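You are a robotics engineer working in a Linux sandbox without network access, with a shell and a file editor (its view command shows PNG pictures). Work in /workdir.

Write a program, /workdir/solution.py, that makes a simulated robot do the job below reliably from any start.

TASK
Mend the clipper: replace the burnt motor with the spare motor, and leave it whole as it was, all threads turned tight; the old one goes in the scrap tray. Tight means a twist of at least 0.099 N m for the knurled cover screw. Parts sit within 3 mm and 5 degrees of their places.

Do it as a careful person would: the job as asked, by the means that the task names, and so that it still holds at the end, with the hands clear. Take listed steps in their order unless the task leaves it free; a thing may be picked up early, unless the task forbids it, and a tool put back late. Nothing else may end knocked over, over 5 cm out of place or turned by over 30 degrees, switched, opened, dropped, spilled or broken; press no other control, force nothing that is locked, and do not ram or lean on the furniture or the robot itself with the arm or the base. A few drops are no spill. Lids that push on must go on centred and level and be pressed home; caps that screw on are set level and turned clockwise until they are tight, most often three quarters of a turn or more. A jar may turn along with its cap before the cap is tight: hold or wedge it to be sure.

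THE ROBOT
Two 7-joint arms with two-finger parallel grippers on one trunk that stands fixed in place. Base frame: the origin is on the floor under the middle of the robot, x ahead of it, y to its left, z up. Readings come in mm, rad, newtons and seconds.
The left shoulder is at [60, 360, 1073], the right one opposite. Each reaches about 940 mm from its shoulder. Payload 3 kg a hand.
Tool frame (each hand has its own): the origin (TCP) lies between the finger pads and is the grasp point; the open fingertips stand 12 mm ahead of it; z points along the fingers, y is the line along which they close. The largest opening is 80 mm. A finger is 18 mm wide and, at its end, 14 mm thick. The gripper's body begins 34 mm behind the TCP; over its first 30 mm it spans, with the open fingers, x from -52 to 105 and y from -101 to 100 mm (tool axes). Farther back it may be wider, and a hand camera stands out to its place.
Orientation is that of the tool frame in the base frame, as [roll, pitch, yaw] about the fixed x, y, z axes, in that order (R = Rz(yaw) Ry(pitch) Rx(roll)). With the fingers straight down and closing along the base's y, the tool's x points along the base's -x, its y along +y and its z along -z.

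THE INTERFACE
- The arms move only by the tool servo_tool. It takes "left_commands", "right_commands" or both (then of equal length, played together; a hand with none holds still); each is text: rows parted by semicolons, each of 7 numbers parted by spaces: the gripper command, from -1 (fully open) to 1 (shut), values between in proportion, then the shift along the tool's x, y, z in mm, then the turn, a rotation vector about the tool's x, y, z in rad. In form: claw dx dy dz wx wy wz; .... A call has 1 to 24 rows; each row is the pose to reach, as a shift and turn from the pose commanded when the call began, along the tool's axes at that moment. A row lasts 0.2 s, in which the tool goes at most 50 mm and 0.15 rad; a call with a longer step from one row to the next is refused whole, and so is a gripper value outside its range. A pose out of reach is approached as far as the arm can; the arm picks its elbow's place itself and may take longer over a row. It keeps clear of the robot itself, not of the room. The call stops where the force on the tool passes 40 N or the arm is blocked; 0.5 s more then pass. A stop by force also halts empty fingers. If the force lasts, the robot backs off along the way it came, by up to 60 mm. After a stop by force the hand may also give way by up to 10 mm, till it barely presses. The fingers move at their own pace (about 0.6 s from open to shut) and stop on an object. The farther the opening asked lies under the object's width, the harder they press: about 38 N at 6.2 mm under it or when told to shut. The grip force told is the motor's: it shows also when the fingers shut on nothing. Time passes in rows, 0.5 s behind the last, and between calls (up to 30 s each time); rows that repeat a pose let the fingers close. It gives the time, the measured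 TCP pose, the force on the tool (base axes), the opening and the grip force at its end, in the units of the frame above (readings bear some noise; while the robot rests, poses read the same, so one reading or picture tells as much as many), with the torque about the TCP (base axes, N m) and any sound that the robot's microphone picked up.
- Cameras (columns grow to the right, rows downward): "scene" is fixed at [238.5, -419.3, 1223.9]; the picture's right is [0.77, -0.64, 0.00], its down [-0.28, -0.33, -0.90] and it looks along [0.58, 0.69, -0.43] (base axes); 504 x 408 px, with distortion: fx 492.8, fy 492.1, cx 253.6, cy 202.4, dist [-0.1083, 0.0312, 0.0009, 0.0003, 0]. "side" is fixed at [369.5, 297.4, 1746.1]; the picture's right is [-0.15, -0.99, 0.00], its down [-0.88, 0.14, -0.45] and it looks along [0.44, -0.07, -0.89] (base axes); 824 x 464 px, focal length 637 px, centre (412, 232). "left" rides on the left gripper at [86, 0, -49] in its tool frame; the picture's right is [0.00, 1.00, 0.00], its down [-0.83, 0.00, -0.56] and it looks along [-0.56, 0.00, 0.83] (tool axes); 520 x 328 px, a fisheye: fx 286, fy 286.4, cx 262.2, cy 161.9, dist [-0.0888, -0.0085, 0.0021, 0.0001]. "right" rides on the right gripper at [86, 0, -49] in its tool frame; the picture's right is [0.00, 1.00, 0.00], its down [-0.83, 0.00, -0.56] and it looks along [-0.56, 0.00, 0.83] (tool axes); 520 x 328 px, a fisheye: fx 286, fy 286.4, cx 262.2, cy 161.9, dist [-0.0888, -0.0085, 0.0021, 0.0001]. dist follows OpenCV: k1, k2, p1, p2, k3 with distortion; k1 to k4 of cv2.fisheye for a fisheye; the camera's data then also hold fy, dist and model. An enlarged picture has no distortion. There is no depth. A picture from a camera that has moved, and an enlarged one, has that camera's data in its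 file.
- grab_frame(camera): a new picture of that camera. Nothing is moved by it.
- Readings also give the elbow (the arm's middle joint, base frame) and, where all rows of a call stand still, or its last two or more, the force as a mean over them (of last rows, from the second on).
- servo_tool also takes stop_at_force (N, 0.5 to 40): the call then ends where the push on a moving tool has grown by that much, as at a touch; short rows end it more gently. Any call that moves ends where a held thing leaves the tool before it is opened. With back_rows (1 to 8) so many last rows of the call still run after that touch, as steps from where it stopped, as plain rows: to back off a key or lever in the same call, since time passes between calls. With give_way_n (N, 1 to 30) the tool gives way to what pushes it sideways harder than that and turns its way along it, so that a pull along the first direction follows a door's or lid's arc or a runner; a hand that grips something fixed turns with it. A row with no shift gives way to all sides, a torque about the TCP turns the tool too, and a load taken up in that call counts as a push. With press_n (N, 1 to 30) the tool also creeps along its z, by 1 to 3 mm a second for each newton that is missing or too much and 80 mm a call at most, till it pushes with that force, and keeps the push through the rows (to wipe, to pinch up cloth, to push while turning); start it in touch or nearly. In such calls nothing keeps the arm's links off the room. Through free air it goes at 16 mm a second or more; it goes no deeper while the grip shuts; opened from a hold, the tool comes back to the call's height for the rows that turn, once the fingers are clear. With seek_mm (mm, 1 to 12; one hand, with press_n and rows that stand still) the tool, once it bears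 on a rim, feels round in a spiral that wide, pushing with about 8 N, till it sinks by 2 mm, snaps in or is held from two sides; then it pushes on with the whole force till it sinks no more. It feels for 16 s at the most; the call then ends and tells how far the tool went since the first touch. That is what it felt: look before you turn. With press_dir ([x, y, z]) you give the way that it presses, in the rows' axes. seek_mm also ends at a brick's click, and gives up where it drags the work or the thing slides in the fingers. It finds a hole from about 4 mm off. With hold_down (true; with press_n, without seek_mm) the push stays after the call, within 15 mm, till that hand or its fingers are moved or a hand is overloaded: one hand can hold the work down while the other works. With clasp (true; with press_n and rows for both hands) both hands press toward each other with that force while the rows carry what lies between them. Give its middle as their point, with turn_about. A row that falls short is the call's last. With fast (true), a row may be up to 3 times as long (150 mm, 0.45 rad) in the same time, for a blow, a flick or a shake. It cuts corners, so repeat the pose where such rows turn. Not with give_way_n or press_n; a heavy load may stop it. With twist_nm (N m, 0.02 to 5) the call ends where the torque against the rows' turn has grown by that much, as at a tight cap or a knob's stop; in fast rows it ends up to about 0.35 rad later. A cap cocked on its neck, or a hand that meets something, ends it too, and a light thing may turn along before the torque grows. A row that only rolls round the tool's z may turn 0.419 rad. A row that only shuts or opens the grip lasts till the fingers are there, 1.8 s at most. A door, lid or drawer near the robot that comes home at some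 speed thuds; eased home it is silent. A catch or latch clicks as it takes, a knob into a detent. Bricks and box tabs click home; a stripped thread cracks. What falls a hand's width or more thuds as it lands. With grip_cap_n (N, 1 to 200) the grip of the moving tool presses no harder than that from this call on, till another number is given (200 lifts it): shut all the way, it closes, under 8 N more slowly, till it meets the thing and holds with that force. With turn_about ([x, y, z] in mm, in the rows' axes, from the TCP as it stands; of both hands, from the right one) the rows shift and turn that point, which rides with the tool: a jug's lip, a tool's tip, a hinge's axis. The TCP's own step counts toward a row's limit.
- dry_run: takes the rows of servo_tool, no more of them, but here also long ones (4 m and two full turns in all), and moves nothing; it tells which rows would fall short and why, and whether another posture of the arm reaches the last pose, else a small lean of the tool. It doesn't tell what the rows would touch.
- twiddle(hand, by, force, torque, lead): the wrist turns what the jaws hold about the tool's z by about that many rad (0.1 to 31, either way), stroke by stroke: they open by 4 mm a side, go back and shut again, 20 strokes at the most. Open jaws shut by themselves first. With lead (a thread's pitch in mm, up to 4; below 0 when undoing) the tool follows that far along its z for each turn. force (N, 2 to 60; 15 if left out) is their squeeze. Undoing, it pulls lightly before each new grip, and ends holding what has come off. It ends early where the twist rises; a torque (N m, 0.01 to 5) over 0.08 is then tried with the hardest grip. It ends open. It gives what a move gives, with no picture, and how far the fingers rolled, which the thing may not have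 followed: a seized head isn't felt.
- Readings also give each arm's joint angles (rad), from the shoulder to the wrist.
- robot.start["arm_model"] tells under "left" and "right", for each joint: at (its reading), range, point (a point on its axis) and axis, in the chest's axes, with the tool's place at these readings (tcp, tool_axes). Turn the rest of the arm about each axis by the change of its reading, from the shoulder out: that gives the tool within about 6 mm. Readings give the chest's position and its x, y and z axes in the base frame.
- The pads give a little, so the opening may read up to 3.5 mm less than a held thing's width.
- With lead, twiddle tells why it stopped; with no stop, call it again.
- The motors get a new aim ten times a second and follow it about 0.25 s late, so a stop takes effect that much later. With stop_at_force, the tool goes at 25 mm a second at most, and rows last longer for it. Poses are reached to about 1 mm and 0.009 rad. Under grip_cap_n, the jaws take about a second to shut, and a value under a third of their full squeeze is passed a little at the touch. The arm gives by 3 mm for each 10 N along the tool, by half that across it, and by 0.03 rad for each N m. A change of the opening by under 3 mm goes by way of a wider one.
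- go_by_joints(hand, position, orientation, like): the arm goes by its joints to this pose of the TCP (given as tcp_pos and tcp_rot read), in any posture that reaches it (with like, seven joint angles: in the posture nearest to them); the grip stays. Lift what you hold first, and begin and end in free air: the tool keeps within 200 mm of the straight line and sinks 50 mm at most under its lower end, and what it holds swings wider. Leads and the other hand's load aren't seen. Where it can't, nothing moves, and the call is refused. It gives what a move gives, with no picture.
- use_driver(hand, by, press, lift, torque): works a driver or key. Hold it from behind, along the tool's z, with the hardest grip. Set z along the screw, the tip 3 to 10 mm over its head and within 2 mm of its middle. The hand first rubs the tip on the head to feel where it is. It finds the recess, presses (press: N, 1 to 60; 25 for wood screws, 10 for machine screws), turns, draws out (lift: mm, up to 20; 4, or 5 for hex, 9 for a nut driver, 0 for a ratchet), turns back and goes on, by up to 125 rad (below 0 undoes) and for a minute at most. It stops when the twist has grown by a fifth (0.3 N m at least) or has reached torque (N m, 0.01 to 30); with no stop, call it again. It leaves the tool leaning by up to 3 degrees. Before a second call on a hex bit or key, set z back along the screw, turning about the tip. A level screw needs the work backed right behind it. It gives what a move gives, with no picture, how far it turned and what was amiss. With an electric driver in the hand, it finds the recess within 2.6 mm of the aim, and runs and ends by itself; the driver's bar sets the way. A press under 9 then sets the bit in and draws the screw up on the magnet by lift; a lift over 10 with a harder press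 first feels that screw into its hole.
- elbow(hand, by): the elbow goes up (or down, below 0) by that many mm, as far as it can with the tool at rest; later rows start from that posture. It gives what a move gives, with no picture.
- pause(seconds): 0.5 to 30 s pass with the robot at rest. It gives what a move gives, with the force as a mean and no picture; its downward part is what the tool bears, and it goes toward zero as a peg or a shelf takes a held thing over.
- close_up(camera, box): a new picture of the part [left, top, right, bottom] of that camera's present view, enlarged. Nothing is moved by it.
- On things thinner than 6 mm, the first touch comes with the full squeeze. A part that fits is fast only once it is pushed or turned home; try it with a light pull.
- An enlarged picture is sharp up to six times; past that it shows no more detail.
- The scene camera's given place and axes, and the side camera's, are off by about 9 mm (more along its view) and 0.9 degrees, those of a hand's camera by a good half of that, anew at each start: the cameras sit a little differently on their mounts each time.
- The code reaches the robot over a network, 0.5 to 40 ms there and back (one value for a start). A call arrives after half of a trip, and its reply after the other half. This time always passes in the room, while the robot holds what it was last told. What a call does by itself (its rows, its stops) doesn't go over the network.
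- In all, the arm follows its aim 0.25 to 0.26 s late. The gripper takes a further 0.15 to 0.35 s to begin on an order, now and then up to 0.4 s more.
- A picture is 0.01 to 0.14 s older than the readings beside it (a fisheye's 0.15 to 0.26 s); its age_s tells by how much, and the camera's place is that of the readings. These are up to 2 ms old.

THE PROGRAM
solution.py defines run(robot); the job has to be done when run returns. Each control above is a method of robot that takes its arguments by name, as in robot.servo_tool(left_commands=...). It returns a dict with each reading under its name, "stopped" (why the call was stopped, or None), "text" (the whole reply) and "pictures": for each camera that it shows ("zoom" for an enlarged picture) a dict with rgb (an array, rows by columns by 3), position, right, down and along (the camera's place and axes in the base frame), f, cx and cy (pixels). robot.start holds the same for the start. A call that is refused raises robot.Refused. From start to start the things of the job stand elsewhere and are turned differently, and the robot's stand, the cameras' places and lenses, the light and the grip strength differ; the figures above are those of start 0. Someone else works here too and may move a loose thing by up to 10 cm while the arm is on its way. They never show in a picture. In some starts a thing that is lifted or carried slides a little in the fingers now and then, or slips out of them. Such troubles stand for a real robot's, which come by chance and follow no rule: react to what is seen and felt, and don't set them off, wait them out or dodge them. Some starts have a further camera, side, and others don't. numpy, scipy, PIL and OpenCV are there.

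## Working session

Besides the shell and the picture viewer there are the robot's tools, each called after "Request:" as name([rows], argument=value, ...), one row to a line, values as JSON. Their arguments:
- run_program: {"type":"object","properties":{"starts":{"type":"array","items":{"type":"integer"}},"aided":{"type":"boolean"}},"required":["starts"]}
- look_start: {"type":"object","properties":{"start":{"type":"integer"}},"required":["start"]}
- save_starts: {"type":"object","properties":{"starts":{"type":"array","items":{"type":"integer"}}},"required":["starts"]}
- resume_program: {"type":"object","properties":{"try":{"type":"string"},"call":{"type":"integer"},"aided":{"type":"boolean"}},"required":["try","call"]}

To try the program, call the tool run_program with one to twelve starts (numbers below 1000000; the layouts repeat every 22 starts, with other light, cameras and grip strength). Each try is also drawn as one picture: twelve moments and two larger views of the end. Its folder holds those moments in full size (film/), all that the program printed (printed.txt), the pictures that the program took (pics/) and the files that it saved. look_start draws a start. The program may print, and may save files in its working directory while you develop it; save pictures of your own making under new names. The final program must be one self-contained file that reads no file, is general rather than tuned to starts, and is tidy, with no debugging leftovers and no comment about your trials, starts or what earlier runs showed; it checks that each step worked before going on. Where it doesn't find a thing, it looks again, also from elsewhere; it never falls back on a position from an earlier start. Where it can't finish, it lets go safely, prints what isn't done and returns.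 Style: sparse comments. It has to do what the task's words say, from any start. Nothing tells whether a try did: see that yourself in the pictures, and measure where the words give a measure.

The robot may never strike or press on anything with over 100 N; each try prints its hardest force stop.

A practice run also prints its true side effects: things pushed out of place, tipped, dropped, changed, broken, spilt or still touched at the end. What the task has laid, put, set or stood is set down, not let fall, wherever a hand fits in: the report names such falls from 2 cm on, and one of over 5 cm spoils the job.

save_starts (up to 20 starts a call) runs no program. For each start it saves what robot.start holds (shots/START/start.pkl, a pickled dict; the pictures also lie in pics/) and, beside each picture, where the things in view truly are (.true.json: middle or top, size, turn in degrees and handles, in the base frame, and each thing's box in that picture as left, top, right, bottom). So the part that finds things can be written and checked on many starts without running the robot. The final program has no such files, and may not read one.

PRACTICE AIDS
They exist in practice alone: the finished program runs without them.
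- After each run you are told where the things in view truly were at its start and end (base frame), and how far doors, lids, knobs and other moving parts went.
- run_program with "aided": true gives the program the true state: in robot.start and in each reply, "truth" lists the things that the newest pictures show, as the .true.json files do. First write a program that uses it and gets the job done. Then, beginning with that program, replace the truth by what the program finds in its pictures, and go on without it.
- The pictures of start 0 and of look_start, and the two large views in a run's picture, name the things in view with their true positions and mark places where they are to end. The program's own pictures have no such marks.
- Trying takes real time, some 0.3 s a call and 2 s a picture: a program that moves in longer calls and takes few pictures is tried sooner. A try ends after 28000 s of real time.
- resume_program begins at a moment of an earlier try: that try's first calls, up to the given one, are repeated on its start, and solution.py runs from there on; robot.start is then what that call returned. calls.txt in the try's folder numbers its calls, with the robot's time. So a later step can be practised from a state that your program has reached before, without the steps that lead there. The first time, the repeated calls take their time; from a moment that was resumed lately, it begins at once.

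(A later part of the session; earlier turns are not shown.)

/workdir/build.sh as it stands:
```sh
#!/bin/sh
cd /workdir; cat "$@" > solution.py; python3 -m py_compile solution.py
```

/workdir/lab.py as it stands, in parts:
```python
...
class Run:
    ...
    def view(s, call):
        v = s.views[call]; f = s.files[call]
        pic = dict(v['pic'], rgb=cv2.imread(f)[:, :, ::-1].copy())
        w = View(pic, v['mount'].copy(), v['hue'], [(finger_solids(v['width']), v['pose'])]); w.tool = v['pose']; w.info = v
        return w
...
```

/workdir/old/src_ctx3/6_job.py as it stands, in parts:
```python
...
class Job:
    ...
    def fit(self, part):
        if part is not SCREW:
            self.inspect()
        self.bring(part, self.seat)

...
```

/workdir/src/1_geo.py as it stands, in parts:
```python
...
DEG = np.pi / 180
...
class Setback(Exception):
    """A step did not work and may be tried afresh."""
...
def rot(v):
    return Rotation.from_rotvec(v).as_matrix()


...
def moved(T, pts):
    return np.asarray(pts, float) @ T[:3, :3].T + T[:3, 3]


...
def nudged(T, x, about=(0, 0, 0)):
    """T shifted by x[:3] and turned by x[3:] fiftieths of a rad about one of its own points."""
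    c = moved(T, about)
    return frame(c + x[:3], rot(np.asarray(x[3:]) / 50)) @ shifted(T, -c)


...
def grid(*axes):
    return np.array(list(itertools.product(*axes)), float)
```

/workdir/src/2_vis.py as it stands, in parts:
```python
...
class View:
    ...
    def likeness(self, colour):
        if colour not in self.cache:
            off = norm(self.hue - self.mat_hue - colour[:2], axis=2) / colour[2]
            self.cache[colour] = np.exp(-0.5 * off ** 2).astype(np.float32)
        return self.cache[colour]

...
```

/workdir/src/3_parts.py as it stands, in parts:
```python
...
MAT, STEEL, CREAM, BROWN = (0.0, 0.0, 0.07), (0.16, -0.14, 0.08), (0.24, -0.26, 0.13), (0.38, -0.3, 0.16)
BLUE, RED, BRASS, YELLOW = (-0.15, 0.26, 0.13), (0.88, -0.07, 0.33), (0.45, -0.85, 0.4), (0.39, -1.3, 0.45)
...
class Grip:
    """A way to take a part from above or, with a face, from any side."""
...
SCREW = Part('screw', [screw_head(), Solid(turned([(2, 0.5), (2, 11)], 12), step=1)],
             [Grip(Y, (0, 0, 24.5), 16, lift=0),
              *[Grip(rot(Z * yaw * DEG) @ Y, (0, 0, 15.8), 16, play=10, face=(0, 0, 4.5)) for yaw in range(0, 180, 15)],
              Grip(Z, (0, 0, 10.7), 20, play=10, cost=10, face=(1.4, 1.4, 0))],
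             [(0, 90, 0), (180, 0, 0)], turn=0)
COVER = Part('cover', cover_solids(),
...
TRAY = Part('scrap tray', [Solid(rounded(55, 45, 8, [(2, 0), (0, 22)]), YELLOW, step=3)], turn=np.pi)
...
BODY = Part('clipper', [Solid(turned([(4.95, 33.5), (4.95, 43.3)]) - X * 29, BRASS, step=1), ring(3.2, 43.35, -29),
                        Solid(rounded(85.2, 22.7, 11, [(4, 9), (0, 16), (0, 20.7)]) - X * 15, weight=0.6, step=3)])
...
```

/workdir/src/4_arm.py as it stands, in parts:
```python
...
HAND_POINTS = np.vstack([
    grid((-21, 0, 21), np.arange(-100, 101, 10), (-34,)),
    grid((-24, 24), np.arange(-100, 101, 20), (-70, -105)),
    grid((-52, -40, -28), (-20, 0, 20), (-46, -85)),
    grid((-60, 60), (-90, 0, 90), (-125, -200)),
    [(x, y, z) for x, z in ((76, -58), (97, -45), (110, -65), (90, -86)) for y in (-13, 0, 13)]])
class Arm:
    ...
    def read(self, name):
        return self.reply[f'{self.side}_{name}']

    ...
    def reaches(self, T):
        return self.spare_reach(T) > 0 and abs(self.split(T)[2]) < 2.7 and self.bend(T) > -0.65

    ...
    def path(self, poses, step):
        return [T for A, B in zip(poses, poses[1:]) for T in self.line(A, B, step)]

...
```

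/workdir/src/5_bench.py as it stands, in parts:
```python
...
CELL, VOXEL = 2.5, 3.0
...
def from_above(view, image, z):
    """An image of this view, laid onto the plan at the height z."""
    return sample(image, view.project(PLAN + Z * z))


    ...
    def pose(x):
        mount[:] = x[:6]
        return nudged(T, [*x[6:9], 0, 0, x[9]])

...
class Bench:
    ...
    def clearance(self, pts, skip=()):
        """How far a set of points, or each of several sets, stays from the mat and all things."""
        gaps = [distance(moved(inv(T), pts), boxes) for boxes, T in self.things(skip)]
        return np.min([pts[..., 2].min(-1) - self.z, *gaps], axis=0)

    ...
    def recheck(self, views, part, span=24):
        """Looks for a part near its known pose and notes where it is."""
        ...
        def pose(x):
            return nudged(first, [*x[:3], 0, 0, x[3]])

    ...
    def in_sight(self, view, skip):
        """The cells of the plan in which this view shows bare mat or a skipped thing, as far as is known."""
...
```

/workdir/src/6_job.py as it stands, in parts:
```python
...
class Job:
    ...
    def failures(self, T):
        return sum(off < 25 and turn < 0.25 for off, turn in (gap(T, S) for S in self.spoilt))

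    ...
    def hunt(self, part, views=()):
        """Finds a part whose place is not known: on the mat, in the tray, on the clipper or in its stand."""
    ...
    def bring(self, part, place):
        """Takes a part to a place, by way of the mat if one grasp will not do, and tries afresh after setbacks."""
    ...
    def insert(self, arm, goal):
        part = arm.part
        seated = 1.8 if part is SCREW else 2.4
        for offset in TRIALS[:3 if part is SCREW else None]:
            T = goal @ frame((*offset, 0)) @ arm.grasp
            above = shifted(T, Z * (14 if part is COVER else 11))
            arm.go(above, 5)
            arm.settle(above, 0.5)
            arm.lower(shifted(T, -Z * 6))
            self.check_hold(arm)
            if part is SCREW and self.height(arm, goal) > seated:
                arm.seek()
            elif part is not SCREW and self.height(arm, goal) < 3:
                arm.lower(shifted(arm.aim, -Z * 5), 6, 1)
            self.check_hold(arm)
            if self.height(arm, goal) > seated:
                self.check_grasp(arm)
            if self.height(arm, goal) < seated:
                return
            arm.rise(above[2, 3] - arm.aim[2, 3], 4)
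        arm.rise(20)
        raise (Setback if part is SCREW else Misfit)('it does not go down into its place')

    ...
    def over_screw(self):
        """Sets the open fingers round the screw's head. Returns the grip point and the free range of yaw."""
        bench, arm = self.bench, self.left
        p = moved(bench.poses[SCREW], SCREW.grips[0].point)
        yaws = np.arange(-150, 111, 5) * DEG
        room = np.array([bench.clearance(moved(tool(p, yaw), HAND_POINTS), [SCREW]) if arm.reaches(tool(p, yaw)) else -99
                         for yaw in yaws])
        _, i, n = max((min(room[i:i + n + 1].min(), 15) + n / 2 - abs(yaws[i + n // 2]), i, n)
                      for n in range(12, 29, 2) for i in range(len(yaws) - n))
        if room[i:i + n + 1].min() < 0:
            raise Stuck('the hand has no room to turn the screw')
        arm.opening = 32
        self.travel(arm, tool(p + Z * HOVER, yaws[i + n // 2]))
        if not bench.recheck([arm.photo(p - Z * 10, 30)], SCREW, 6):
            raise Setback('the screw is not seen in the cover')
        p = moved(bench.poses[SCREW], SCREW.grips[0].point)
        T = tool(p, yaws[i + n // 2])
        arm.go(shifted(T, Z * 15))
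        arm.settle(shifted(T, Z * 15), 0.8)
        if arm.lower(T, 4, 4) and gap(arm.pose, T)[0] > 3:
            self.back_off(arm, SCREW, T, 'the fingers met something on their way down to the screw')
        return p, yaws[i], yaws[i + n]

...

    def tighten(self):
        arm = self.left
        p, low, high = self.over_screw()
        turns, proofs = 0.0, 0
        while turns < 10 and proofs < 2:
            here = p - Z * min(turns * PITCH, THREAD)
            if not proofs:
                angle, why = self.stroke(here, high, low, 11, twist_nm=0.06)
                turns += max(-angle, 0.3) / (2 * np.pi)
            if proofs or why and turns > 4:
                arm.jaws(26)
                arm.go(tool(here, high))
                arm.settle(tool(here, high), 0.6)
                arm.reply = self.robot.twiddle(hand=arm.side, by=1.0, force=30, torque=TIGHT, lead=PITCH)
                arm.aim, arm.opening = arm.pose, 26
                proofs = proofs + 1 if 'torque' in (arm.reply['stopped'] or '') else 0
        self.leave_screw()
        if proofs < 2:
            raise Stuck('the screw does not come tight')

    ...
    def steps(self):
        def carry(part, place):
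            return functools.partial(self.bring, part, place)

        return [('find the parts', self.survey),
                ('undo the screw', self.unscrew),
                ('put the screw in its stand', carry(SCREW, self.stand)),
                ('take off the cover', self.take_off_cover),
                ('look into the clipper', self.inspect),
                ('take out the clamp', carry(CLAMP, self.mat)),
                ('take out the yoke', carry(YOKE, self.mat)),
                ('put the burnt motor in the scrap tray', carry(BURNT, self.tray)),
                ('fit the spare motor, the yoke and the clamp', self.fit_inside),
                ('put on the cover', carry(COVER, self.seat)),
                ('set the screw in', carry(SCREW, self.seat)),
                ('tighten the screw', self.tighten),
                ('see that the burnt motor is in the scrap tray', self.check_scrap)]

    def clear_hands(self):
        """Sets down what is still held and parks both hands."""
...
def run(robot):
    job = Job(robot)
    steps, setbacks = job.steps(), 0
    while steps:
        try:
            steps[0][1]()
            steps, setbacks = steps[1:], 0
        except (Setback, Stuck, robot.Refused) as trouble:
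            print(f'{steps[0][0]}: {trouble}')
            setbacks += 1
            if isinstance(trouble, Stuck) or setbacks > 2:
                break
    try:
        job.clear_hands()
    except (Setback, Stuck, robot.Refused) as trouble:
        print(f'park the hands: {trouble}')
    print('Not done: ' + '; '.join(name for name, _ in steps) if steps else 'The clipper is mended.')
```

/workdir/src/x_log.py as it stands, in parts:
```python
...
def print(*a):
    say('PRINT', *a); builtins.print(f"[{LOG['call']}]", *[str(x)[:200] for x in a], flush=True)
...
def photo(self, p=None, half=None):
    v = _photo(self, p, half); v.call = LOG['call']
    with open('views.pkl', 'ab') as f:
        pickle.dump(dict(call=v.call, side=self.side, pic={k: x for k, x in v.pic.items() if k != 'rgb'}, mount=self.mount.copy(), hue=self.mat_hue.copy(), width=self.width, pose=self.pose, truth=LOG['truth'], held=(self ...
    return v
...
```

```bash
cd /workdir && grep -h heard runs/04[01]_start*/log.txt | sed 's/.*heard//' | sort | uniq -c; cp -r src old/src_ctx9a; cat > /tmp/ed.py <<'EOF'
def sub(f, old, new, n=1):
    p = '/workdir/src/' + f; s = open(p).read()
    assert s.count(old) == n, (s.count(old), old)
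    open(p, 'w').write(s.replace(old, new))
EOF
python3 - <<'EOF'
import sys; sys.path.insert(0,'/tmp')
from ed import sub
sub('3_parts.py', '''              *[Grip(rot(Z * yaw * DEG) @ Y, (0, 0, 15.8), 16, play=10, face=(0, 0, 4.5)) for yaw in range(0, 180, 15)],
''', '''              *[Grip(rot(Z * yaw * DEG) @ Y, (0, 0, 15.8), 16, play=10, face=(0, 0, 4.5))
                for yaw in range(0, 180, 15)],
''') if False else None
EOF
for f in src/[0-9]_*.py; do awk -v f=$f 'length>120 {print f":"FNR": "$0}' $f; done
```

```text
     38  pop 
     38  snap 
src/3_parts.py:69:                Grip(X, (9, 0, 10), 56, play=10, face=(0, 3, 3)), Grip(Z, (0, 0, 10), 23, play=8, roll=30, face=(12, 8, 0)),
src/5_bench.py:94:             score = np.prod([like.take(spots[:, None] + np.round(pts @ R.T / VOXEL).astype(int) @ strides, mode='clip').mean(1)
src/5_bench.py:137:         covered = self.in_sight(view, [TRAY]) & (from_above(view, view.likeness(MAT) + view.likeness(YELLOW), self.z) < 0.4)
src/5_bench.py:184:         turns = [nudged(T, [0, 0, 0, 0, 0, a], part.middle) for a in ((0,) if part.turn == 0 or span < 8 else (-6, 0, 6))]
src/5_bench.py:200:         x, score = fit(lambda x: [(v, BODY.solids, pose(x), others) for v in views], (3, 3, 1, 3), (1.5, 1, 0.6, 0.35, 0.25))
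src/6_job.py:4: OVERVIEWS = [tool((x, y, 1080), yaw * DEG) for x, y, yaw in ((520, 250, 0), (520, -80, 0), (480, 80, 35), (480, 80, -35))]
src/6_job.py:366:         for way, turn, pitch, height, aside in grid(range(0, 360, 15), range(0, 360, 90), range(-36, 37, 18), heights, (0, -7, 7)):
src/6_job.py:376:                         and bench.clearance(moved(last, hand), [part]) > 1 and bench.clearance(there + Z * 2, [part]) > least):
src/6_job.py:380:                     yield gain - length / 10 - abs(pitch) / 5 - height / 3 - abs(aside) - 25 * self.failures(first), first, last
src/6_job.py:595:         room = np.array([bench.clearance(moved(tool(p, yaw), HAND_POINTS), [SCREW]) if arm.reaches(tool(p, yaw)) else -99
```

```bash
cd /workdir && python3 - <<'EOF'
import sys; sys.path.insert(0,'/tmp')
from ed import sub
sub('3_parts.py', '''               Grip(X, (9, 0, 10), 56, play=10, face=(0, 3, 3)), Grip(Z, (0, 0, 10), 23, play=8, roll=30, face=(12, 8, 0)),
''', '''               Grip(X, (9, 0, 10), 56, play=10, face=(0, 3, 3)),
               Grip(Z, (0, 0, 10), 23, play=8, roll=30, face=(12, 8, 0)),
''')
sub('5_bench.py', '''            score = np.prod([like.take(spots[:, None] + np.round(pts @ R.T / VOXEL).astype(int) @ strides, mode='clip').mean(1)
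                             for pts, like in pieces], 0)
''', '''            steps = [(np.round(pts @ R.T / VOXEL).astype(int) @ strides, like) for pts, like in pieces]
            score = np.prod([like.take(spots[:, None] + step, mode='clip').mean(1) for step, like in steps], 0)
''')
sub('5_bench.py', '''        covered = self.in_sight(view, [TRAY]) & (from_above(view, view.likeness(MAT) + view.likeness(YELLOW), self.z) < 0.4)
''', '''        bare = from_above(view, view.likeness(MAT) + view.likeness(YELLOW), self.z)
        covered = self.in_sight(view, [TRAY]) & (bare < 0.4)
''')
sub('5_bench.py', '''        turns = [nudged(T, [0, 0, 0, 0, 0, a], part.middle) for a in ((0,) if part.turn == 0 or span < 8 else (-6, 0, 6))]
''', '''        angles = (0,) if part.turn == 0 or span < 8 else (-6, 0, 6)
        turns = [nudged(T, [0, 0, 0, 0, 0, a], part.middle) for a in angles]
''')
sub('5_bench.py', '''        x, score = fit(lambda x: [(v, BODY.solids, pose(x), others) for v in views], (3, 3, 1, 3), (1.5, 1, 0.6, 0.35, 0.25))
''', '''        x, score = fit(lambda x: [(v, BODY.solids, pose(x), others) for v in views], (3, 3, 1, 3),
                       (1.5, 1, 0.6, 0.35, 0.25))
''')
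sub('6_job.py', '''OVERVIEWS = [tool((x, y, 1080), yaw * DEG) for x, y, yaw in ((520, 250, 0), (520, -80, 0), (480, 80, 35), (480, 80, -35))]
HOVER, LIFTED_CLIPPER, TIGHT, AWKWARD = 55, 1.2, 0.14, 40
FINGERTIP, PATIENCE = 12.3, 7200
MOTOR_GAP = 2  # the fingers meet the clipper's rim with the motor this far above its seat
TRIALS = ''', '''OVERVIEWS = [tool((x, y, 1080), yaw * DEG)
             for x, y, yaw in ((520, 250, 0), (520, -80, 0), (480, 80, 35), (480, 80, -35))]
HOVER, FINGERTIP = 55, 12.3
TIGHT = 0.14  # the 0.099 N m asked for, and room for the reading's noise
LIFTED_CLIPPER = 1.2  # a load above this means that the whole clipper hangs on the part
AWKWARD = 40  # a plan's cost at which a stop on the mat is worth a thought
PATIENCE = 7200  # seconds
MOTOR_GAP = 2  # the fingers meet the clipper's rim with the motor this far above its seat
OFFSETS = ''')
sub('6_job.py', 'for offset in TRIALS[', 'for offset in OFFSETS[')
sub('6_job.py', '''        for way, turn, pitch, height, aside in grid(range(0, 360, 15), range(0, 360, 90), range(-36, 37, 18), heights, (0, -7, 7)):
''', '''        pushes = grid(range(0, 360, 15), range(0, 360, 90), range(-36, 37, 18), heights, (0, -7, 7))
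        for way, turn, pitch, height, aside in pushes:
''')
sub('6_job.py', '''                        and bench.clearance(moved(last, hand), [part]) > 1 and bench.clearance(there + Z * 2, [part]) > least):
''', '''                        and bench.clearance(moved(last, hand), [part]) > 1
                        and bench.clearance(there + Z * 2, [part]) > least):
''')
sub('6_job.py', '''                    yield gain - length / 10 - abs(pitch) / 5 - height / 3 - abs(aside) - 25 * self.failures(first), first, last
''', '''                    cost = length / 10 + abs(pitch) / 5 + height / 3 + abs(aside) + 25 * self.failures(first)
                    yield gain - cost, first, last
''')
sub('6_job.py', '''        room = np.array([bench.clearance(moved(tool(p, yaw), HAND_POINTS), [SCREW]) if arm.reaches(tool(p, yaw)) else -99
                         for yaw in yaws])
''', '''        room = np.array([bench.clearance(moved(T, HAND_POINTS), [SCREW]) if arm.reaches(T) else -99
                         for T in (tool(p, yaw) for yaw in yaws)])
''')
sub('6_job.py', '''        except (Setback, Stuck, robot.Refused) as trouble:
            print(f'{steps[0][0]}: {trouble}')
            setbacks += 1
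            if isinstance(trouble, Stuck) or setbacks > 2:
                break
    try:
        job.clear_hands()
    except (Setback, Stuck, robot.Refused) as trouble:
''', '''        except Exception as trouble:
            print(f'{steps[0][0]}: {trouble}')
            setbacks += 1
            if not isinstance(trouble, (Setback, robot.Refused)) or setbacks > 2:
                break
    try:
        job.clear_hands()
    except Exception as trouble:
''')
EOF
for f in src/[0-9]_*.py; do awk -v f=$f 'length>120 {print f":"FNR": "$0}' $f; done
python3 - <<'EOF'
# unused names
import ast,glob,re
src=''.join(open(f).read() for f in sorted(glob.glob('/workdir/src/[0-9]_*.py')))
t=ast.parse(src)
names=set()
for n in ast.walk(t):
    if isinstance(n,(ast.FunctionDef,ast.ClassDef)): names.add(n.name)
    if isinstance(n,ast.Name) and isinstance(n.ctx,ast.Store): names.add(n.id)
    if isinstance(n,ast.Attribute) and isinstance(n.ctx,ast.Store): names.add(n.attr)
    if isinstance(n,ast.alias): names.add((n.asname or n.name))
print([n for n in sorted(names) if len(re.findall(r'\b'+re.escape(n)+r'\b',src))<2])
print(len(src.splitlines()))
EOF
timeout 500 python3 mock.py 17 2>&1 | tail -3
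```

```text
['run']
1696
arc -70 70
The clipper is mended.
calls 237 time 428
```

```bash
cd /workdir && python3 - <<'EOF'
import sys; sys.path.insert(0,'/tmp')
from ed import sub
sub('6_job.py', '''        if not bench.recheck([arm.photo(p - Z * 10, 30)], SCREW, 6):
            raise Setback('the screw is not seen in the cover')
''', '''        if not bench.recheck([arm.photo(p - Z * 10, 30)], SCREW, 6):
            self.hunt(SCREW)
            raise Setback('the screw was not where it had been')
''')
sub('6_job.py', '''    def tighten(self):
        arm = self.left
        p, low, high = self.over_screw()
''', '''    def tighten(self):
        """Sets the screw in and turns it down, until it has borne the full twist twice in a row."""
        self.bring(SCREW, self.seat)
        arm = self.left
        p, low, high = self.over_screw()
''')
sub('6_job.py', '''                ('undo the screw', self.unscrew),
                ('put the screw in its stand', carry(SCREW, self.stand)),
''', '''                ('undo the screw and put it in its stand', carry(SCREW, self.stand)),
''')
sub('6_job.py', '''                ('set the screw in', carry(SCREW, self.seat)),
                ('tighten the screw', self.tighten),
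''', '''                ('set the screw in and tighten it', self.tighten),
''')
EOF
timeout 500 python3 mock.py 17 2>&1 | tail -16 | cut -c1-150; ./build.sh src/[0-9]_*.py src/x_log.py
```

```text
arc -70 70
screw        10 left z24 lean 0: [850. 379. 772.] yaw -22 reach 5 hand 16 
cover        14 left z17 lean 0: [840. 219. 779.] yaw -90 reach 4 hand 28 -> [740. 415. 758.] yaw -90 reach 110 hand 24 
clamp        25 left z24 lean 0: [840. 204. 778.] yaw -90 reach 1 hand 26 -> [815. 445. 766.] yaw -90 reach 35 hand 10 
yoke         32 left z22 lean 10: [840. 171. 776.] yaw -90 reach 1 hand 30 -> [740. 280. 764.] yaw -90 reach 111 hand 21 
burnt motor no plan 7.6s
burnt motor  27 left z23 lean 7: [838. 204. 776.] yaw -90 reach 25 hand 22 -> [738. -56. 764.] yaw -90 reach 18 hand 40 
burnt motor  49 right z17 lean 20: [740. -56. 758.] yaw 90 reach 17 hand 20 -> [832. -11. 762.] yaw 198 reach 5 hand 24 2.6s
spare motor  23 left z21 lean 7: [739.  33. 762.] yaw -186 reach 47 hand 31 -> [839. 204. 776.] yaw -90 reach 24 hand 22 1.5s
yoke         23 left z22 lean 10: [740. 280. 764.] yaw -90 reach 111 hand 21 -> [840. 171. 776.] yaw -90 reach 1 hand 30 
clamp        17 left z24 lean 0: [815. 445. 766.] yaw -90 reach 35 hand 10 -> [840. 204. 778.] yaw -90 reach 1 hand 26 
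cover        14 left z17 lean 0: [740. 415. 758.] yaw -90 reach 110 hand 24 -> [840. 219. 779.] yaw -90 reach 4 hand 28 
screw        6 left z24 lean 10: [850. 379. 772.] yaw -32 reach 32 hand 15 -> [840. 233. 808.] yaw -60 reach 30 hand 31 1.4s
arc -70 70
The clipper is mended.
calls 237 time 428
```

Request:
run_program(starts=[158,159,160,161,162,163,164,165,166,167,168,169])

```text
start 158: the program ran to its end; ended at 776 s after 504 calls; force stops 0; side effects: none; picture: runs/042_start158/film.png
truly, at the start (base frame, mm): spare motor middle [782.0, 45.0, 752.0], turned 5.0 degrees; clipper cover middle [690.0, 120.0, 778.0], turned -90.0 degrees; knurled cover screw middle [690.0, 134.0, 790.0], turned -90.0 degrees; scrap tray top [644.0, -102.0, 746.0], turned -26.0 degrees; scrap tray middle [644.0, -102.0, 753.0], turned -26.0 degrees; leaflet middle [839.0, 401.0, 875.0], turned -89.0 degrees; hair clipper body middle [690.0, 105.0, 768.0], turned -90.0 degrees
truly, at the end (base frame, mm): spare motor middle [689.0, 95.0, 764.0], turned -90.0 degrees; clipper cover middle [690.0, 119.0, 778.0], turned -90.0 degrees; knurled cover screw middle [690.0, 133.0, 790.0], turned 47.0 degrees; burnt motor middle [644.0, -104.0, 756.0], turned -85.0 degrees; scrap tray top [644.0, -102.0, 746.0], turned -26.0 degrees; leaflet middle [839.0, 401.0, 875.0], turned -89.0 degrees
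[224] yoke: the fingers met something on their way down
[504] The clipper is mended.

start 159: the program ran to its end; ended at 761 s after 466 calls; force stops 0; side effects: none; picture: runs/042_start159/film.png
truly, at the start (base frame, mm): spare motor middle [805.0, 10.0, 752.0], turned 121.0 degrees; clipper cover middle [690.0, 120.0, 778.0], turned -90.0 degrees; knurled cover screw middle [690.0, 134.0, 790.0], turned -90.0 degrees; scrap tray top [602.0, -99.0, 746.0], turned -173.0 degrees; scrap tray middle [602.0, -99.0, 753.0], turned -173.0 degrees; leaflet middle [846.0, 457.0, 875.0], turned -90.0 degrees; hair clipper body middle [690.0, 105.0, 768.0], turned -90.0 degrees
truly, at the end (base frame, mm): spare motor middle [690.0, 94.0, 764.0], turned -90.0 degrees; clipper cover middle [690.0, 118.0, 778.0], turned -90.0 degrees; knurled cover screw middle [690.0, 132.0, 790.0], turned -12.0 degrees; burnt motor middle [601.0, -99.0, 756.0], turned -84.0 degrees; scrap tray top [602.0, -99.0, 746.0], turned -173.0 degrees
[466] The clipper is mended.

start 160: the program ran to its end; ended at 925 s after 543 calls; force stops 0; side effects: none; picture: runs/042_start160/film.png
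truly, at the start (base frame, mm): spare motor middle [836.0, -51.0, 752.0], turned -61.0 degrees; clipper cover middle [790.0, 170.0, 778.0], turned -90.0 degrees; knurled cover screw middle [790.0, 184.0, 790.0], turned -90.0 degrees; scrap tray top [750.0, -175.0, 746.0], turned -90.0 degrees; hair clipper body middle [790.0, 155.0, 768.0], turned -90.0 degrees; scrap tray middle [750.0, -175.0, 753.0], turned -90.0 degrees; leaflet middle [942.0, 462.0, 875.0], turned -89.0 degrees
truly, at the end (base frame, mm): spare motor middle [790.0, 145.0, 764.0], turned -90.0 degrees; clipper cover middle [790.0, 169.0, 778.0], turned -90.0 degrees; knurled cover screw middle [790.0, 183.0, 790.0], turned -21.0 degrees; burnt motor middle [749.0, -175.0, 756.0], turned -104.0 degrees; scrap tray top [751.0, -175.0, 746.0], turned -90.0 degrees
[294] spare motor: it was not where it had been
[543] The clipper is mended.

start 161: the program ran to its end; ended at 787 s after 463 calls; force stops 0; side effects: none; picture: runs/042_start161/film.png
truly, at the start (base frame, mm): spare motor middle [671.0, 52.0, 752.0], turned 66.0 degrees; clipper cover middle [790.0, 120.0, 778.0], turned -90.0 degrees; knurled cover screw middle [790.0, 134.0, 790.0], turned -90.0 degrees; scrap tray top [750.0, -225.0, 746.0], turned -90.0 degrees; scrap tray middle [750.0, -225.0, 753.0], turned -90.0 degrees; hair clipper body middle [790.0, 105.0, 768.0], turned -90.0 degrees
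truly, at the end (base frame, mm): spare motor middle [790.0, 95.0, 764.0], turned -89.0 degrees; clipper cover middle [790.0, 118.0, 778.0], turned -90.0 degrees; knurled cover screw middle [790.0, 132.0, 790.0], turned -22.0 degrees; burnt motor middle [749.0, -225.0, 756.0], turned -135.0 degrees; scrap tray top [750.0, -225.0, 746.0], turned -90.0 degrees
[463] The clipper is mended.

start 162: the program ran to its end; ended at 751 s after 378 calls; force stops 0; side effects: none; picture: runs/042_start162/film.png
truly, at the start (base frame, mm): spare motor middle [847.0, -69.0, 752.0], turned -131.0 degrees; clipper cover middle [790.0, 120.0, 778.0], turned -90.0 degrees; knurled cover screw middle [790.0, 134.0, 790.0], turned -90.0 degrees; scrap tray top [707.0, -67.0, 746.0], turned -85.0 degrees; scrap tray middle [707.0, -67.0, 753.0], turned -85.0 degrees; hair clipper body middle [790.0, 105.0, 768.0], turned -90.0 degrees
truly, at the end (base frame, mm): spare motor middle [891.0, 11.0, 752.0], turned -118.0 degrees; drive yoke middle [788.0, 354.0, 754.0], turned -30.0 degrees; clipper cover middle [693.0, 325.0, 757.0], turned -90.0 degrees; motor clamp middle [696.0, 190.0, 758.0], turned -90.0 degrees; knurled cover screw middle [800.0, 280.0, 758.0], turned 68.0 degrees; burnt motor middle [707.0, -69.0, 756.0], turned -115.0 degrees; scrap tray top [707.0, -67.0, 746.0], turned -85.0 degrees
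[279] spare motor: it was not where it had been
[293] spare motor: it had to be pushed clear
[305] spare motor: it had to be pushed clear
[322] spare motor: it had to be pushed clear
[335] spare motor: it had to be pushed clear
[348] spare motor: it had to be pushed clear
[362] spare motor: it had to be pushed clear
[377] spare motor: it had to be pushed clear
[377] fit the spare motor, the yoke and the clamp: no way to carry the spare motor was found
[378] Not done: fit the spare motor, the yoke and the clamp; put on the cover; set the screw in and tighten it; see that the burnt motor is in the scrap tray

start 163: the program ran to its end; ended at 784 s after 477 calls; force stops 0; side effects: none; picture: runs/042_start163/film.png
truly, at the start (base frame, mm): spare motor middle [661.0, 40.0, 752.0], turned -111.0 degrees; clipper cover middle [790.0, 120.0, 778.0], turned -90.0 degrees; knurled cover screw middle [790.0, 134.0, 790.0], turned -90.0 degrees; scrap tray top [750.0, -225.0, 746.0], turned -90.0 degrees; scrap tray middle [750.0, -225.0, 753.0], turned -90.0 degrees; hair clipper body middle [790.0, 105.0, 768.0], turned -90.0 degrees
truly, at the end (base frame, mm): spare motor middle [789.0, 96.0, 764.0], turned -90.0 degrees; clipper cover middle [790.0, 120.0, 778.0], turned -90.0 degrees; knurled cover screw middle [790.0, 134.0, 790.0], turned -20.0 degrees; burnt motor middle [747.0, -228.0, 756.0], turned -135.0 degrees; scrap tray top [750.0, -225.0, 746.0], turned -90.0 degrees
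[477] The clipper is mended.

start 164: the program ran to its end; ended at 704 s after 435 calls; force stops 0; side effects: none; picture: runs/042_start164/film.png
truly, at the start (base frame, mm): spare motor middle [563.0, 87.0, 752.0], turned -107.0 degrees; clipper cover middle [690.0, 120.0, 778.0], turned -90.0 degrees; knurled cover screw middle [690.0, 134.0, 790.0], turned -90.0 degrees; scrap tray top [650.0, -225.0, 746.0], turned -90.0 degrees; scrap tray middle [650.0, -225.0, 753.0], turned -90.0 degrees; hair clipper body middle [690.0, 105.0, 768.0], turned -90.0 degrees
truly, at the end (base frame, mm): spare motor middle [690.0, 94.0, 764.0], turned -89.0 degrees; clipper cover middle [690.0, 118.0, 778.0], turned -90.0 degrees; knurled cover screw middle [690.0, 132.0, 790.0], turned -14.0 degrees; burnt motor middle [649.0, -212.0, 756.0], turned -45.0 degrees; scrap tray top [650.0, -225.0, 746.0], turned -90.0 degrees; scrap tray middle [650.0, -225.0, 753.0], turned -90.0 degrees
[435] The clipper is mended.

start 165: the program ran to its end; ended at 740 s after 447 calls; force stops 0; side effects: none; picture: runs/042_start165/film.png
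truly, at the start (base frame, mm): spare motor middle [758.0, -29.0, 752.0], turned 112.0 degrees; clipper cover middle [690.0, 120.0, 778.0], turned -90.0 degrees; knurled cover screw middle [690.0, 134.0, 790.0], turned -90.0 degrees; scrap tray top [639.0, -84.0, 746.0], turned 34.0 degrees; scrap tray middle [639.0, -84.0, 753.0], turned 34.0 degrees; hair clipper body middle [690.0, 105.0, 768.0], turned -90.0 degrees; leaflet middle [833.0, 408.0, 875.0], turned -89.0 degrees
truly, at the end (base frame, mm): spare motor middle [690.0, 94.0, 764.0], turned -89.0 degrees; clipper cover middle [690.0, 118.0, 778.0], turned -90.0 degrees; knurled cover screw middle [690.0, 132.0, 790.0], turned -23.0 degrees; burnt motor middle [639.0, -84.0, 756.0], turned -86.0 degrees; scrap tray top [639.0, -84.0, 746.0], turned 34.0 degrees; leaflet middle [833.0, 408.0, 875.0], turned -89.0 degrees
[447] The clipper is mended.

start 166: the program ran to its end; ended at 738 s after 458 calls; force stops 0; side effects: none; picture: runs/042_start166/film.png
truly, at the start (base frame, mm): spare motor middle [801.0, -19.0, 752.0], turned -58.0 degrees; clipper cover middle [790.0, 220.0, 778.0], turned -90.0 degrees; knurled cover screw middle [790.0, 234.0, 790.0], turned -90.0 degrees; scrap tray top [702.0, -9.0, 746.0], turned 95.0 degrees; scrap tray middle [702.0, -9.0, 753.0], turned 95.0 degrees; hair clipper body middle [790.0, 205.0, 768.0], turned -90.0 degrees
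truly, at the end (base frame, mm): spare motor middle [790.0, 194.0, 764.0], turned -89.0 degrees; clipper cover middle [790.0, 219.0, 778.0], turned -90.0 degrees; knurled cover screw middle [790.0, 233.0, 790.0], turned 34.0 degrees; burnt motor middle [703.0, -9.0, 756.0], turned -70.0 degrees; scrap tray top [702.0, -9.0, 746.0], turned 95.0 degrees
[458] The clipper is mended.

start 167: the program ran to its end; ended at 759 s after 453 calls; force stops 0; side effects: none; picture: runs/042_start167/film.png
truly, at the start (base frame, mm): spare motor middle [731.0, -176.0, 752.0], turned 165.0 degrees; clipper cover middle [690.0, 70.0, 778.0], turned -90.0 degrees; knurled cover screw middle [690.0, 84.0, 790.0], turned -90.0 degrees; scrap tray top [650.0, -275.0, 746.0], turned -90.0 degrees; scrap tray middle [650.0, -275.0, 753.0], turned -90.0 degrees; leaflet middle [823.0, 393.0, 875.0], turned -91.0 degrees; hair clipper body middle [690.0, 55.0, 768.0], turned -90.0 degrees
truly, at the end (base frame, mm): spare motor middle [690.0, 46.0, 764.0], turned -89.0 degrees; clipper cover middle [690.0, 69.0, 778.0], turned -90.0 degrees; knurled cover screw middle [690.0, 83.0, 790.0], turned -7.0 degrees; burnt motor middle [649.0, -275.0, 756.0], turned -135.0 degrees; scrap tray top [650.0, -275.0, 746.0], turned -90.0 degrees; scrap tray middle [650.0, -275.0, 753.0], turned -90.0 degrees; leaflet middle [823.0, 393.0, 875.0], turned -91.0 degrees
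[453] The clipper is mended.

start 168: the program ran to its end; ended at 781 s after 472 calls; force stops 1, the hardest at 40 N; side effects: none; picture: runs/042_start168/film.png
truly, at the start (base frame, mm): spare motor middle [790.0, -56.0, 752.0], turned -118.0 degrees; clipper cover middle [690.0, 120.0, 778.0], turned -90.0 degrees; knurled cover screw middle [690.0, 134.0, 790.0], turned -90.0 degrees; scrap tray top [650.0, -225.0, 746.0], turned -90.0 degrees; hair clipper body middle [690.0, 105.0, 768.0], turned -90.0 degrees; scrap tray middle [650.0, -225.0, 753.0], turned -90.0 degrees; leaflet middle [811.0, 446.0, 875.0], turned -89.0 degrees
truly, at the end (base frame, mm): spare motor middle [690.0, 95.0, 764.0], turned -88.0 degrees; drive yoke middle [691.0, 71.0, 766.0], turned -90.0 degrees; clipper cover middle [690.0, 119.0, 778.0], turned -90.0 degrees; motor clamp middle [690.0, 104.0, 770.0], turned -89.0 degrees; knurled cover screw middle [690.0, 133.0, 790.0], turned -11.0 degrees; burnt motor middle [649.0, -211.0, 756.0], turned -45.0 degrees; scrap tray top [650.0, -225.0, 746.0], turned -90.0 degrees; scrap tray middle [650.0, -225.0, 753.0], turned -90.0 degrees; leaflet middle [811.0, 446.0, 875.0], turned -89.0 degrees
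[359] cover: it slipped from the fingers
[472] The clipper is mended.

start 169: the program ran to its end; ended at 819 s after 492 calls; force stops 0; side effects: none; picture: runs/042_start169/film.png
truly, at the start (base frame, mm): spare motor middle [830.0, 25.0, 752.0], turned -84.0 degrees; clipper cover middle [740.0, 120.0, 778.0], turned -90.0 degrees; knurled cover screw middle [740.0, 134.0, 790.0], turned -90.0 degrees; scrap tray top [743.0, -120.0, 746.0], turned -117.0 degrees; leaflet middle [889.0, 420.0, 875.0], turned -90.0 degrees; scrap tray middle [743.0, -120.0, 753.0], turned -117.0 degrees; hair clipper body middle [740.0, 105.0, 768.0], turned -90.0 degrees
truly, at the end (base frame, mm): spare motor middle [740.0, 95.0, 764.0], turned -90.0 degrees; drive yoke middle [740.0, 71.0, 766.0], turned -90.0 degrees; clipper cover middle [740.0, 119.0, 778.0], turned -90.0 degrees; motor clamp middle [740.0, 104.0, 770.0], turned -90.0 degrees; knurled cover screw middle [740.0, 133.0, 790.0], turned -21.0 degrees; burnt motor middle [743.0, -121.0, 756.0], turned -58.0 degrees; scrap tray top [743.0, -120.0, 746.0], turned -117.0 degrees
[372] cover: it was not where it had been
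[492] The clipper is mended.
```

```bash
cd /workdir; ./lg 042 162 265 380 170; echo; ./lg 042 168 335 375 200
```

```text
[270 441] see identify spare motor 0.06 at [841.82 -50.62 755.75] yaw -62.5 tilt 90.0 pic 270
[270 441] label kept tilt 90 
[270 441] spots [267, 270]
[279 459] see identify spare motor 0.74 at [866.94 4.84 752.25] yaw -130.4 tilt 0.0 pic 279
[279 459] label kept tilt 0 
[279 459] PRINT spare motor: it was not where it had been
[279 459] plan spare motor none
[279 459] plan spare motor none
[279 459] shove spare motor
[286 480] hunt spare motor
[293 493] see identify spare motor 0.72 at [867.88 5.3 752.25] yaw -129.4 tilt 0.0 pic 293
[293 493] label kept tilt 0 
[293 493] PRINT spare motor: it had to be pushed clear
[293 493] plan spare motor none
[293 493] plan spare motor none
[293 493] shove spare motor
[299 517] hunt spare motor
[305 525] see identify spare motor 0.74 at [888.23 6.17 752.25] yaw -119.0 tilt 0.0 pic 305
[305 525] label kept tilt 0 
[305 525] PRINT spare motor: it had to be pushed clear
[305 525] plan spare motor none
[305 525] plan spare motor none
[305 525] shove spare motor
[314 557] hunt spare motor
[322 576] see identify spare motor 0.77 at [888.33 6.02 752.25] yaw -119.1 tilt 0.0 pic 322
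[322 576] label kept tilt 0 
[322 576] PRINT spare motor: it had to be pushed clear
[322 576] plan spare motor none
[322 576] plan spare motor none
[322 576] shove spare motor
[328 602] hunt spare motor
[335 617] see identify spare motor 0.76 at [890.69 8.97 752.25] yaw -118.4 tilt 0.0 pic 335
[335 617] label kept tilt 0 
[335 617] PRINT spare motor: it had to be pushed clear
[335 617] plan spare motor none
[335 617] plan spare motor none
[335 617] shove spare motor
[341 640] hunt spare motor
[348 655] see identify spare motor 0.75 at [890.78 8.9 752.25] yaw -118.5 tilt 0.0 pic 348
[348 655] label kept tilt 0 
[348 655] PRINT spare motor: it had to be pushed clear
[348 655] plan spare motor none
[348 655] plan spare motor none
[348 655] shove spare motor
[355 679] hunt spare motor
[362 694] see identify spare motor 0.73 at [890.79 9.23 752.25] yaw -118.2 tilt 0.0 pic 362
[362 694] label kept tilt 0 
[362 694] PRINT spare motor: it had to be pushed clear
[362 694] plan spare motor none
[362 694] plan spare motor none
[362 694] shove spare motor
[370 720] hunt spare motor
[377 735] see identify spare motor 0.72 at [891.15 10.71 752.25] yaw -118.2 tilt 0.0 pic 377
[377 735] label kept tilt 0 
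[377 735] PRINT spare motor: it had to be pushed clear
[377 735] plan spare motor none
[377 735] plan spare motor none
[377 735] shove spare motor
[377 735] plan spare motor none
[377 735] PRINT fit the spare motor, the yoke and the clamp: no way to carry the spare motor was found
[378 751] PRINT Not done: fit the spare motor, the yoke and the clamp; put on the cover; set the screw in and tighten it; see that the burnt motor is in the scrap tray
[378 751] end

[338 544] see refit_clipper clipper 0.72 at [690.87 118.37 768.21] yaw -89.9 tilt 0.0 pic 335
[338 544] refit True [689.75 103.72 742.03] -90.0 [335, 338]
[338 544] see recheck spare motor 0.54 at [689.94 94.67 764.03] yaw -89.4 tilt 0.0 pic 338
[338 544] see recheck yoke 0.63 at [690.02 71.13 766.03] yaw -90.8 tilt 0.0 pic 338
[338 544] see recheck clamp 0.64 at [689.65 103.9 769.88] yaw -90.1 tilt 0.0 pic 338
[338 544] plan cover 2: left grasp [0. 0. 17.] lean 0 yaw -90 goal [689.74 118.72 763.03] -90 spare 121 hand 28
[338 544] pick left cover
[341 548] see recheck cover 0.79 at [591.26 309.79 756.65] yaw -90.0 tilt 0.0 pic 341
[347 556] holds w 44.9 grip 45.9 at [591.3 309.6 759.8]
[348 557] put cover seat tcp [689.74 118.53 780.8]
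[349 558] ! left [591.7 310.9 781.2] w 0.0 the force on the tool passed its limit at 40 N (the readings are from after the 
[350 559] hunt cover
[359 573] see identify cover 0.72 at [592.38 312.13 756.65] yaw -90.2 tilt 0.0 pic 359
[359 573] PRINT cover: it slipped from the fingers
[359 573] plan cover 2: left grasp [0. 0. 17.] lean 0 yaw -90 goal [689.74 118.72 763.03] -90 spare 121 hand 28
[359 573] pick left cover
[362 584] see recheck cover 0.79 at [592.07 311.89 756.65] yaw -90.1 tilt 0.0 pic 362
[368 592] holds w 45.1 grip 46.4 at [592.5 311.8 759.1]
[369 593] put cover seat tcp [689.74 118.63 780.1]
[372 598] see check_grasp cover 0.65 at [691.31 119.29 807.03] yaw -90.0 tilt 0.2 pic 372
```

```bash
cd /workdir && ls runs/042_start162/pics | tail -8; ls runs/042_start162/film; cat v; cat lab.py | head -60; ./lg 042 158 205 232 170
```

```text
407_zoom.json
407_zoom.png
410_zoom.json
410_zoom.png
423_zoom.json
423_zoom.png
426_zoom.json
426_zoom.png
00_0s.png
01_30s.png
02_67s.png
03_95s.png
04_140s.png
05_173s.png
06_245s.png
07_311s.png
08_431s.png
09_540s.png
10_707s.png
11_751s.png
import pickle, glob, sys, time
sys.path.insert(0,'/workdir')
for f in sorted(glob.glob(__import__('os').environ.get('SRC', '/workdir/src') + '/[0-9]_*.py')): exec(compile(open(f).read(), f, 'exec'))
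from dev import *
def load(path):
    shots, truth = pickle.load(open(path + '/shots.pkl', 'rb'))
    mounts = {'l': np.zeros(6), 'r': np.zeros(6)}; V = {}; hues = mounts['hues'] = {'l': np.zeros(2), 'r': np.zeros(2)}
    for tag, pic, T, w, off in shots:
        v = View(pic, mounts['r' if tag[0] == 'r' else 'l'], hues['r' if tag[0] == 'r' else 'l'], [(finger_solids(w), T)]); v.tool = T; v.off = off
        V.setdefault(tag, []).append(v)
    return V, truth, mounts
import os
PARTS = {p.name: p for p in (SCREW, COVER, CLAMP, YOKE, BURNT, SPARE, STAND, TRAY, BODY)}
TRUE_NAME = {SCREW: 'knurled cover screw', COVER: 'clipper cover', CLAMP: 'motor clamp', YOKE: 'drive yoke', BURNT: 'burnt motor', SPARE: 'spare motor', STAND: 'screw stand', TRAY: 'scrap tray', BODY: 'hair clipper body'}
def unpickle(f):
    out = []
    with open(f, 'rb') as h:
        while True:
            try: out.append(pickle.load(h))
            except EOFError: return out
class Run:
    def __init__(s, run, start):
        s.dir = f'/workdir/runs/{run:03d}_start{start}'
        s.views = {v['call']: v for v in unpickle(s.dir + '/views.pkl')}
        fs = sorted((f for f in glob.glob(s.dir + '/pics/*.png') if not os.path.basename(f).startswith('000')), key=lambda f: int(os.path.basename(f).split('_')[0]))
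        s.files = dict(zip(s.views, fs[-len(s.views):]))
        s.matches = unpickle(s.dir + '/matches.pkl')
    def view(s, call):
        v = s.views[call]; f = s.files[call]
        pic = dict(v['pic'], rgb=cv2.imread(f)[:, :, ::-1].copy())
        w = View(pic, v['mount'].copy(), v['hue'], [(finger_solids(v['width']), v['pose'])]); w.tool = v['pose']; w.info = v
        return w
def recal(R):
    cs = [c for c in R.views if c < 27 and R.files[c].endswith('zoom.png') and R.views[c]['side'] == 'left'][:6]
    mount = R.views[[c for c in R.views if c > cs[-1]][0]]['mount'].copy(); old = mount.copy()
    V = [R.view(c) for c in cs]
    for v in V: v.mount = mount
    s, body = calibrate(V, pickle.load(open(R.dir + '/bench.pkl', 'rb'))[1]['clipper'], True)
    print('recal', round(s, 2), old, '->', mount, body[:3, 3])
    return mount, body
[206 335] ! left [591.1 175.4 764.9] w 34.1 touch 
[210 338] see recheck clamp 0.90 at [590.78 176.89 758.03] yaw -90.6 tilt 0.0 pic 210
[210 338] plan yoke 11: left grasp [0. 0. 22.5] lean 0 yaw -60 goal [665. 340. 742.18] -60 spare 187 hand 10
[210 338] pick left yoke
[213 343] see recheck yoke 0.81 at [689.4 71.81 766.18] yaw -90.0 tilt 0.0 pic 213
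[217 348] ! left [686.5 71.9 775.4] w 41.0 touch 
[218 349] hunt yoke
[224 358] see identify yoke 0.90 at [689.23 71.47 766.18] yaw -89.6 tilt 0.0 pic 224
[224 358] PRINT yoke: the fingers met something on their way down
[224 358] plan yoke 25: left grasp [0. 0. 23.5] lean 20 yaw -60 goal [665. 340. 742.18] -60 spare 214 hand 18
[224 358] pick left yoke
[227 366] see recheck yoke 0.54 at [689.04 71.76 766.18] yaw -90.4 tilt 0.0 pic 227cat: v: Is a directory
```

View /workdir/runs/042_start162/film/08_431s.png

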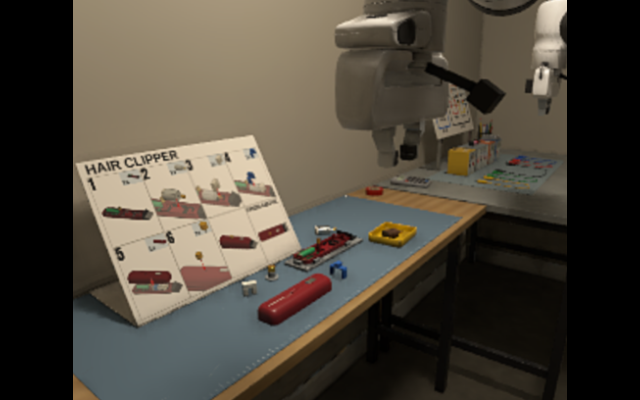

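```bash
cd /workdir && cat /tmp/t56.py 2>/dev/null | head -50; echo ----; cat /tmp/t39.py | head -70; ./lg 042 162 0 60 170 | grep -v "cal\|see" 
```

```text
from lab import *
sys.path.insert(0,'/tmp')
import t35
for run, s, name, kk in ((37,99,'screw','identify'),(37,116,'yoke','tumbled'),(34,92,'clamp','identify'),(34,96,'screw','identify'),(34,101,'screw','tumbled')):
    job = t35.make(run, s, name); b = job.bench; part = PARTS[name]; B = b.poses[BODY]
    b.poses[part] = T = [m for m in unpickle(f'runs/0{run}_start{s}/matches.pkl') if m['part'] == name and m['who'] == kk][-1]['T']
    t=time.time(); r, c = job.plan(part, job.between(part), [job.left], 6)
    print(s, name, round(c) if r else c, end=' ')
    if r:
        P = T @ r[1]; print('tcp', (inv(B)@P)[:3,3].round(), 'z', (inv(B)@P)[:3,2].round(2), r[2].width, r[2].play, 'f', b.clearance(moved(P, finger_points(r[2].width + r[2].play)), [part]).round(1), 'h', b.clearance(moved(P, HAND_POINTS), [part]).round(1), 'tilt', round(tilt(r[3])/DEG), end='')
    print(' ', round(time.time()-t), 's')
----
# offline: can the planner get a fallen part back to its place?
from lab import *
import types
part = PARTS[sys.argv[1]]; N = int(sys.argv[2]); rng = np.random.default_rng(int(sys.argv[3]))
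robot = types.SimpleNamespace(start=pickle.load(open('/workdir/shots/0/start.pkl', 'rb')))
def settle(part, T, z):
    R = T[:3, :3]; u = R[2]
    if part in (SPARE, BURNT) and tilt(T) > 0.66 and u[0] < 0.88:
        v = u * (0, 1, 1) / norm(u * (0, 1, 1))
        if abs(v[2]) > 0.74: v = Z * np.sign(v[2])
    else:
        ups = [r[2] for r in part.rests] + [-r[2] for r in part.rests[1:] if part is not SCREW and abs(r[2, 2]) < .5]
        if part is SCREW: ups = [Z, -Z, u * (1, 1, 0) / max(norm(u * (1, 1, 0)), 1e-9)]
        v = max(ups, key=lambda v: v @ u + 0.1 * (v[2] < 0.5))
    w = np.cross(R @ v, Z); R2 = rot(w / max(norm(w), 1e-9) * np.arcsin(min(norm(w), 1))) @ R
    m = moved(T, part.middle); return part.resting(R2, m[0], m[1], z)
def shove(self, part):
    global txt
    for arm in self.arms:
        m, first, last = max(self.shoves(arm, part), key=lambda f: f[0], default=(0, None, None))
        if first is not None:
            d = (last - first)[:3, 3]; self.bench.poses[part] = shifted(self.bench.poses[part], d * (1 - 4 / norm(d))); txt += f' shove{arm.side[0]}{d[:2].round()}'; return True
Job.shove = shove; Job.hunt = lambda *a: None
dirs = sorted(glob.glob('runs/033_start*'))
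for k in range(N):
    d = dirs[rng.integers(len(dirs))]; z, P, card, mat = pickle.load(open(d + '/bench.pkl', 'rb'))
    j = Job(robot); b = j.bench; b.z, b.card, b.mat = z, card, mat
    b.card = [([(lo + (0, 6, 0), hi)], T) for ((lo, hi),), T in card]
    b.poses = {PARTS[n]: T for n, T in P.items() if n in ('clipper', 'screw stand', 'scrap tray')}; B = b.poses[BODY]; b.wall = B[0, 3] + 250
    if part is SCREW: b.poses[COVER] = B @ frame(SEATS[COVER])
    while True:
        if part in (SPARE, BURNT):
            roll = rng.choice([0, 180, rng.uniform(50, 130) * rng.choice([-1, 1])], p=[.45, .35, .2]); R = rot(X * roll * DEG)
        elif part is SCREW: R = part.rests[rng.choice(3, p=[.15, .65, .2])]
        else: R = part.rests[rng.choice(4, p=[.2, .6, .1, .1])]
        R = rot(Z * rng.uniform(0, 6.3)) @ R
        p = moved(B, (rng.uniform(*{SCREW: (-210, 0), SPARE: (-60, 150), BURNT: (-60, 150)}.get(part, (-150, 80))), rng.uniform(-90, 85), 0)); T = part.resting(R, p[0], p[1], z)
        c = min(distance(moved(inv(Q) @ T, part.pts), bx) for bx, Q in b.things([]))
        if 0 < c < 25: break
    b.poses[part] = T; txt = f'L{int(d[14:]) % 22} {moved(inv(B)@T, part.middle).round()} yaw {heading(inv(B)@T)/DEG:.0f} tilt {tilt(T)/DEG:.0f} gap {c:.0f}:'; detour = AWKWARD / 2; t = time.time()
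    place = j.tray if part is BURNT else j.seat
    try:
        for n in range(7):
            try: way, (arm, g, grip, goal) = j.next_carry(part, place, detour)
            except Setback: continue
            txt += f' {arm.side[0]}{"XYZ"[grip.axis.argmax()]}>{tilt(goal)/DEG:.0f}'
            if way == place: txt += ' DONE'; break
            b.poses[part] = settle(part, goal, z); detour += AWKWARD * (tilt(goal) < 0.01)
    except Stuck as e: txt += ' STUCK'
    print(txt, f'{time.time()-t:.0f}s', flush=True)
[34 55] ! left [701.6 254.4 754.6] w 26.4 touch 
[35 56] hunt screw stand
[41 67] hunt spare motor
[47 79] label kept tilt 0 
[47 79] hunt scrap tray
```

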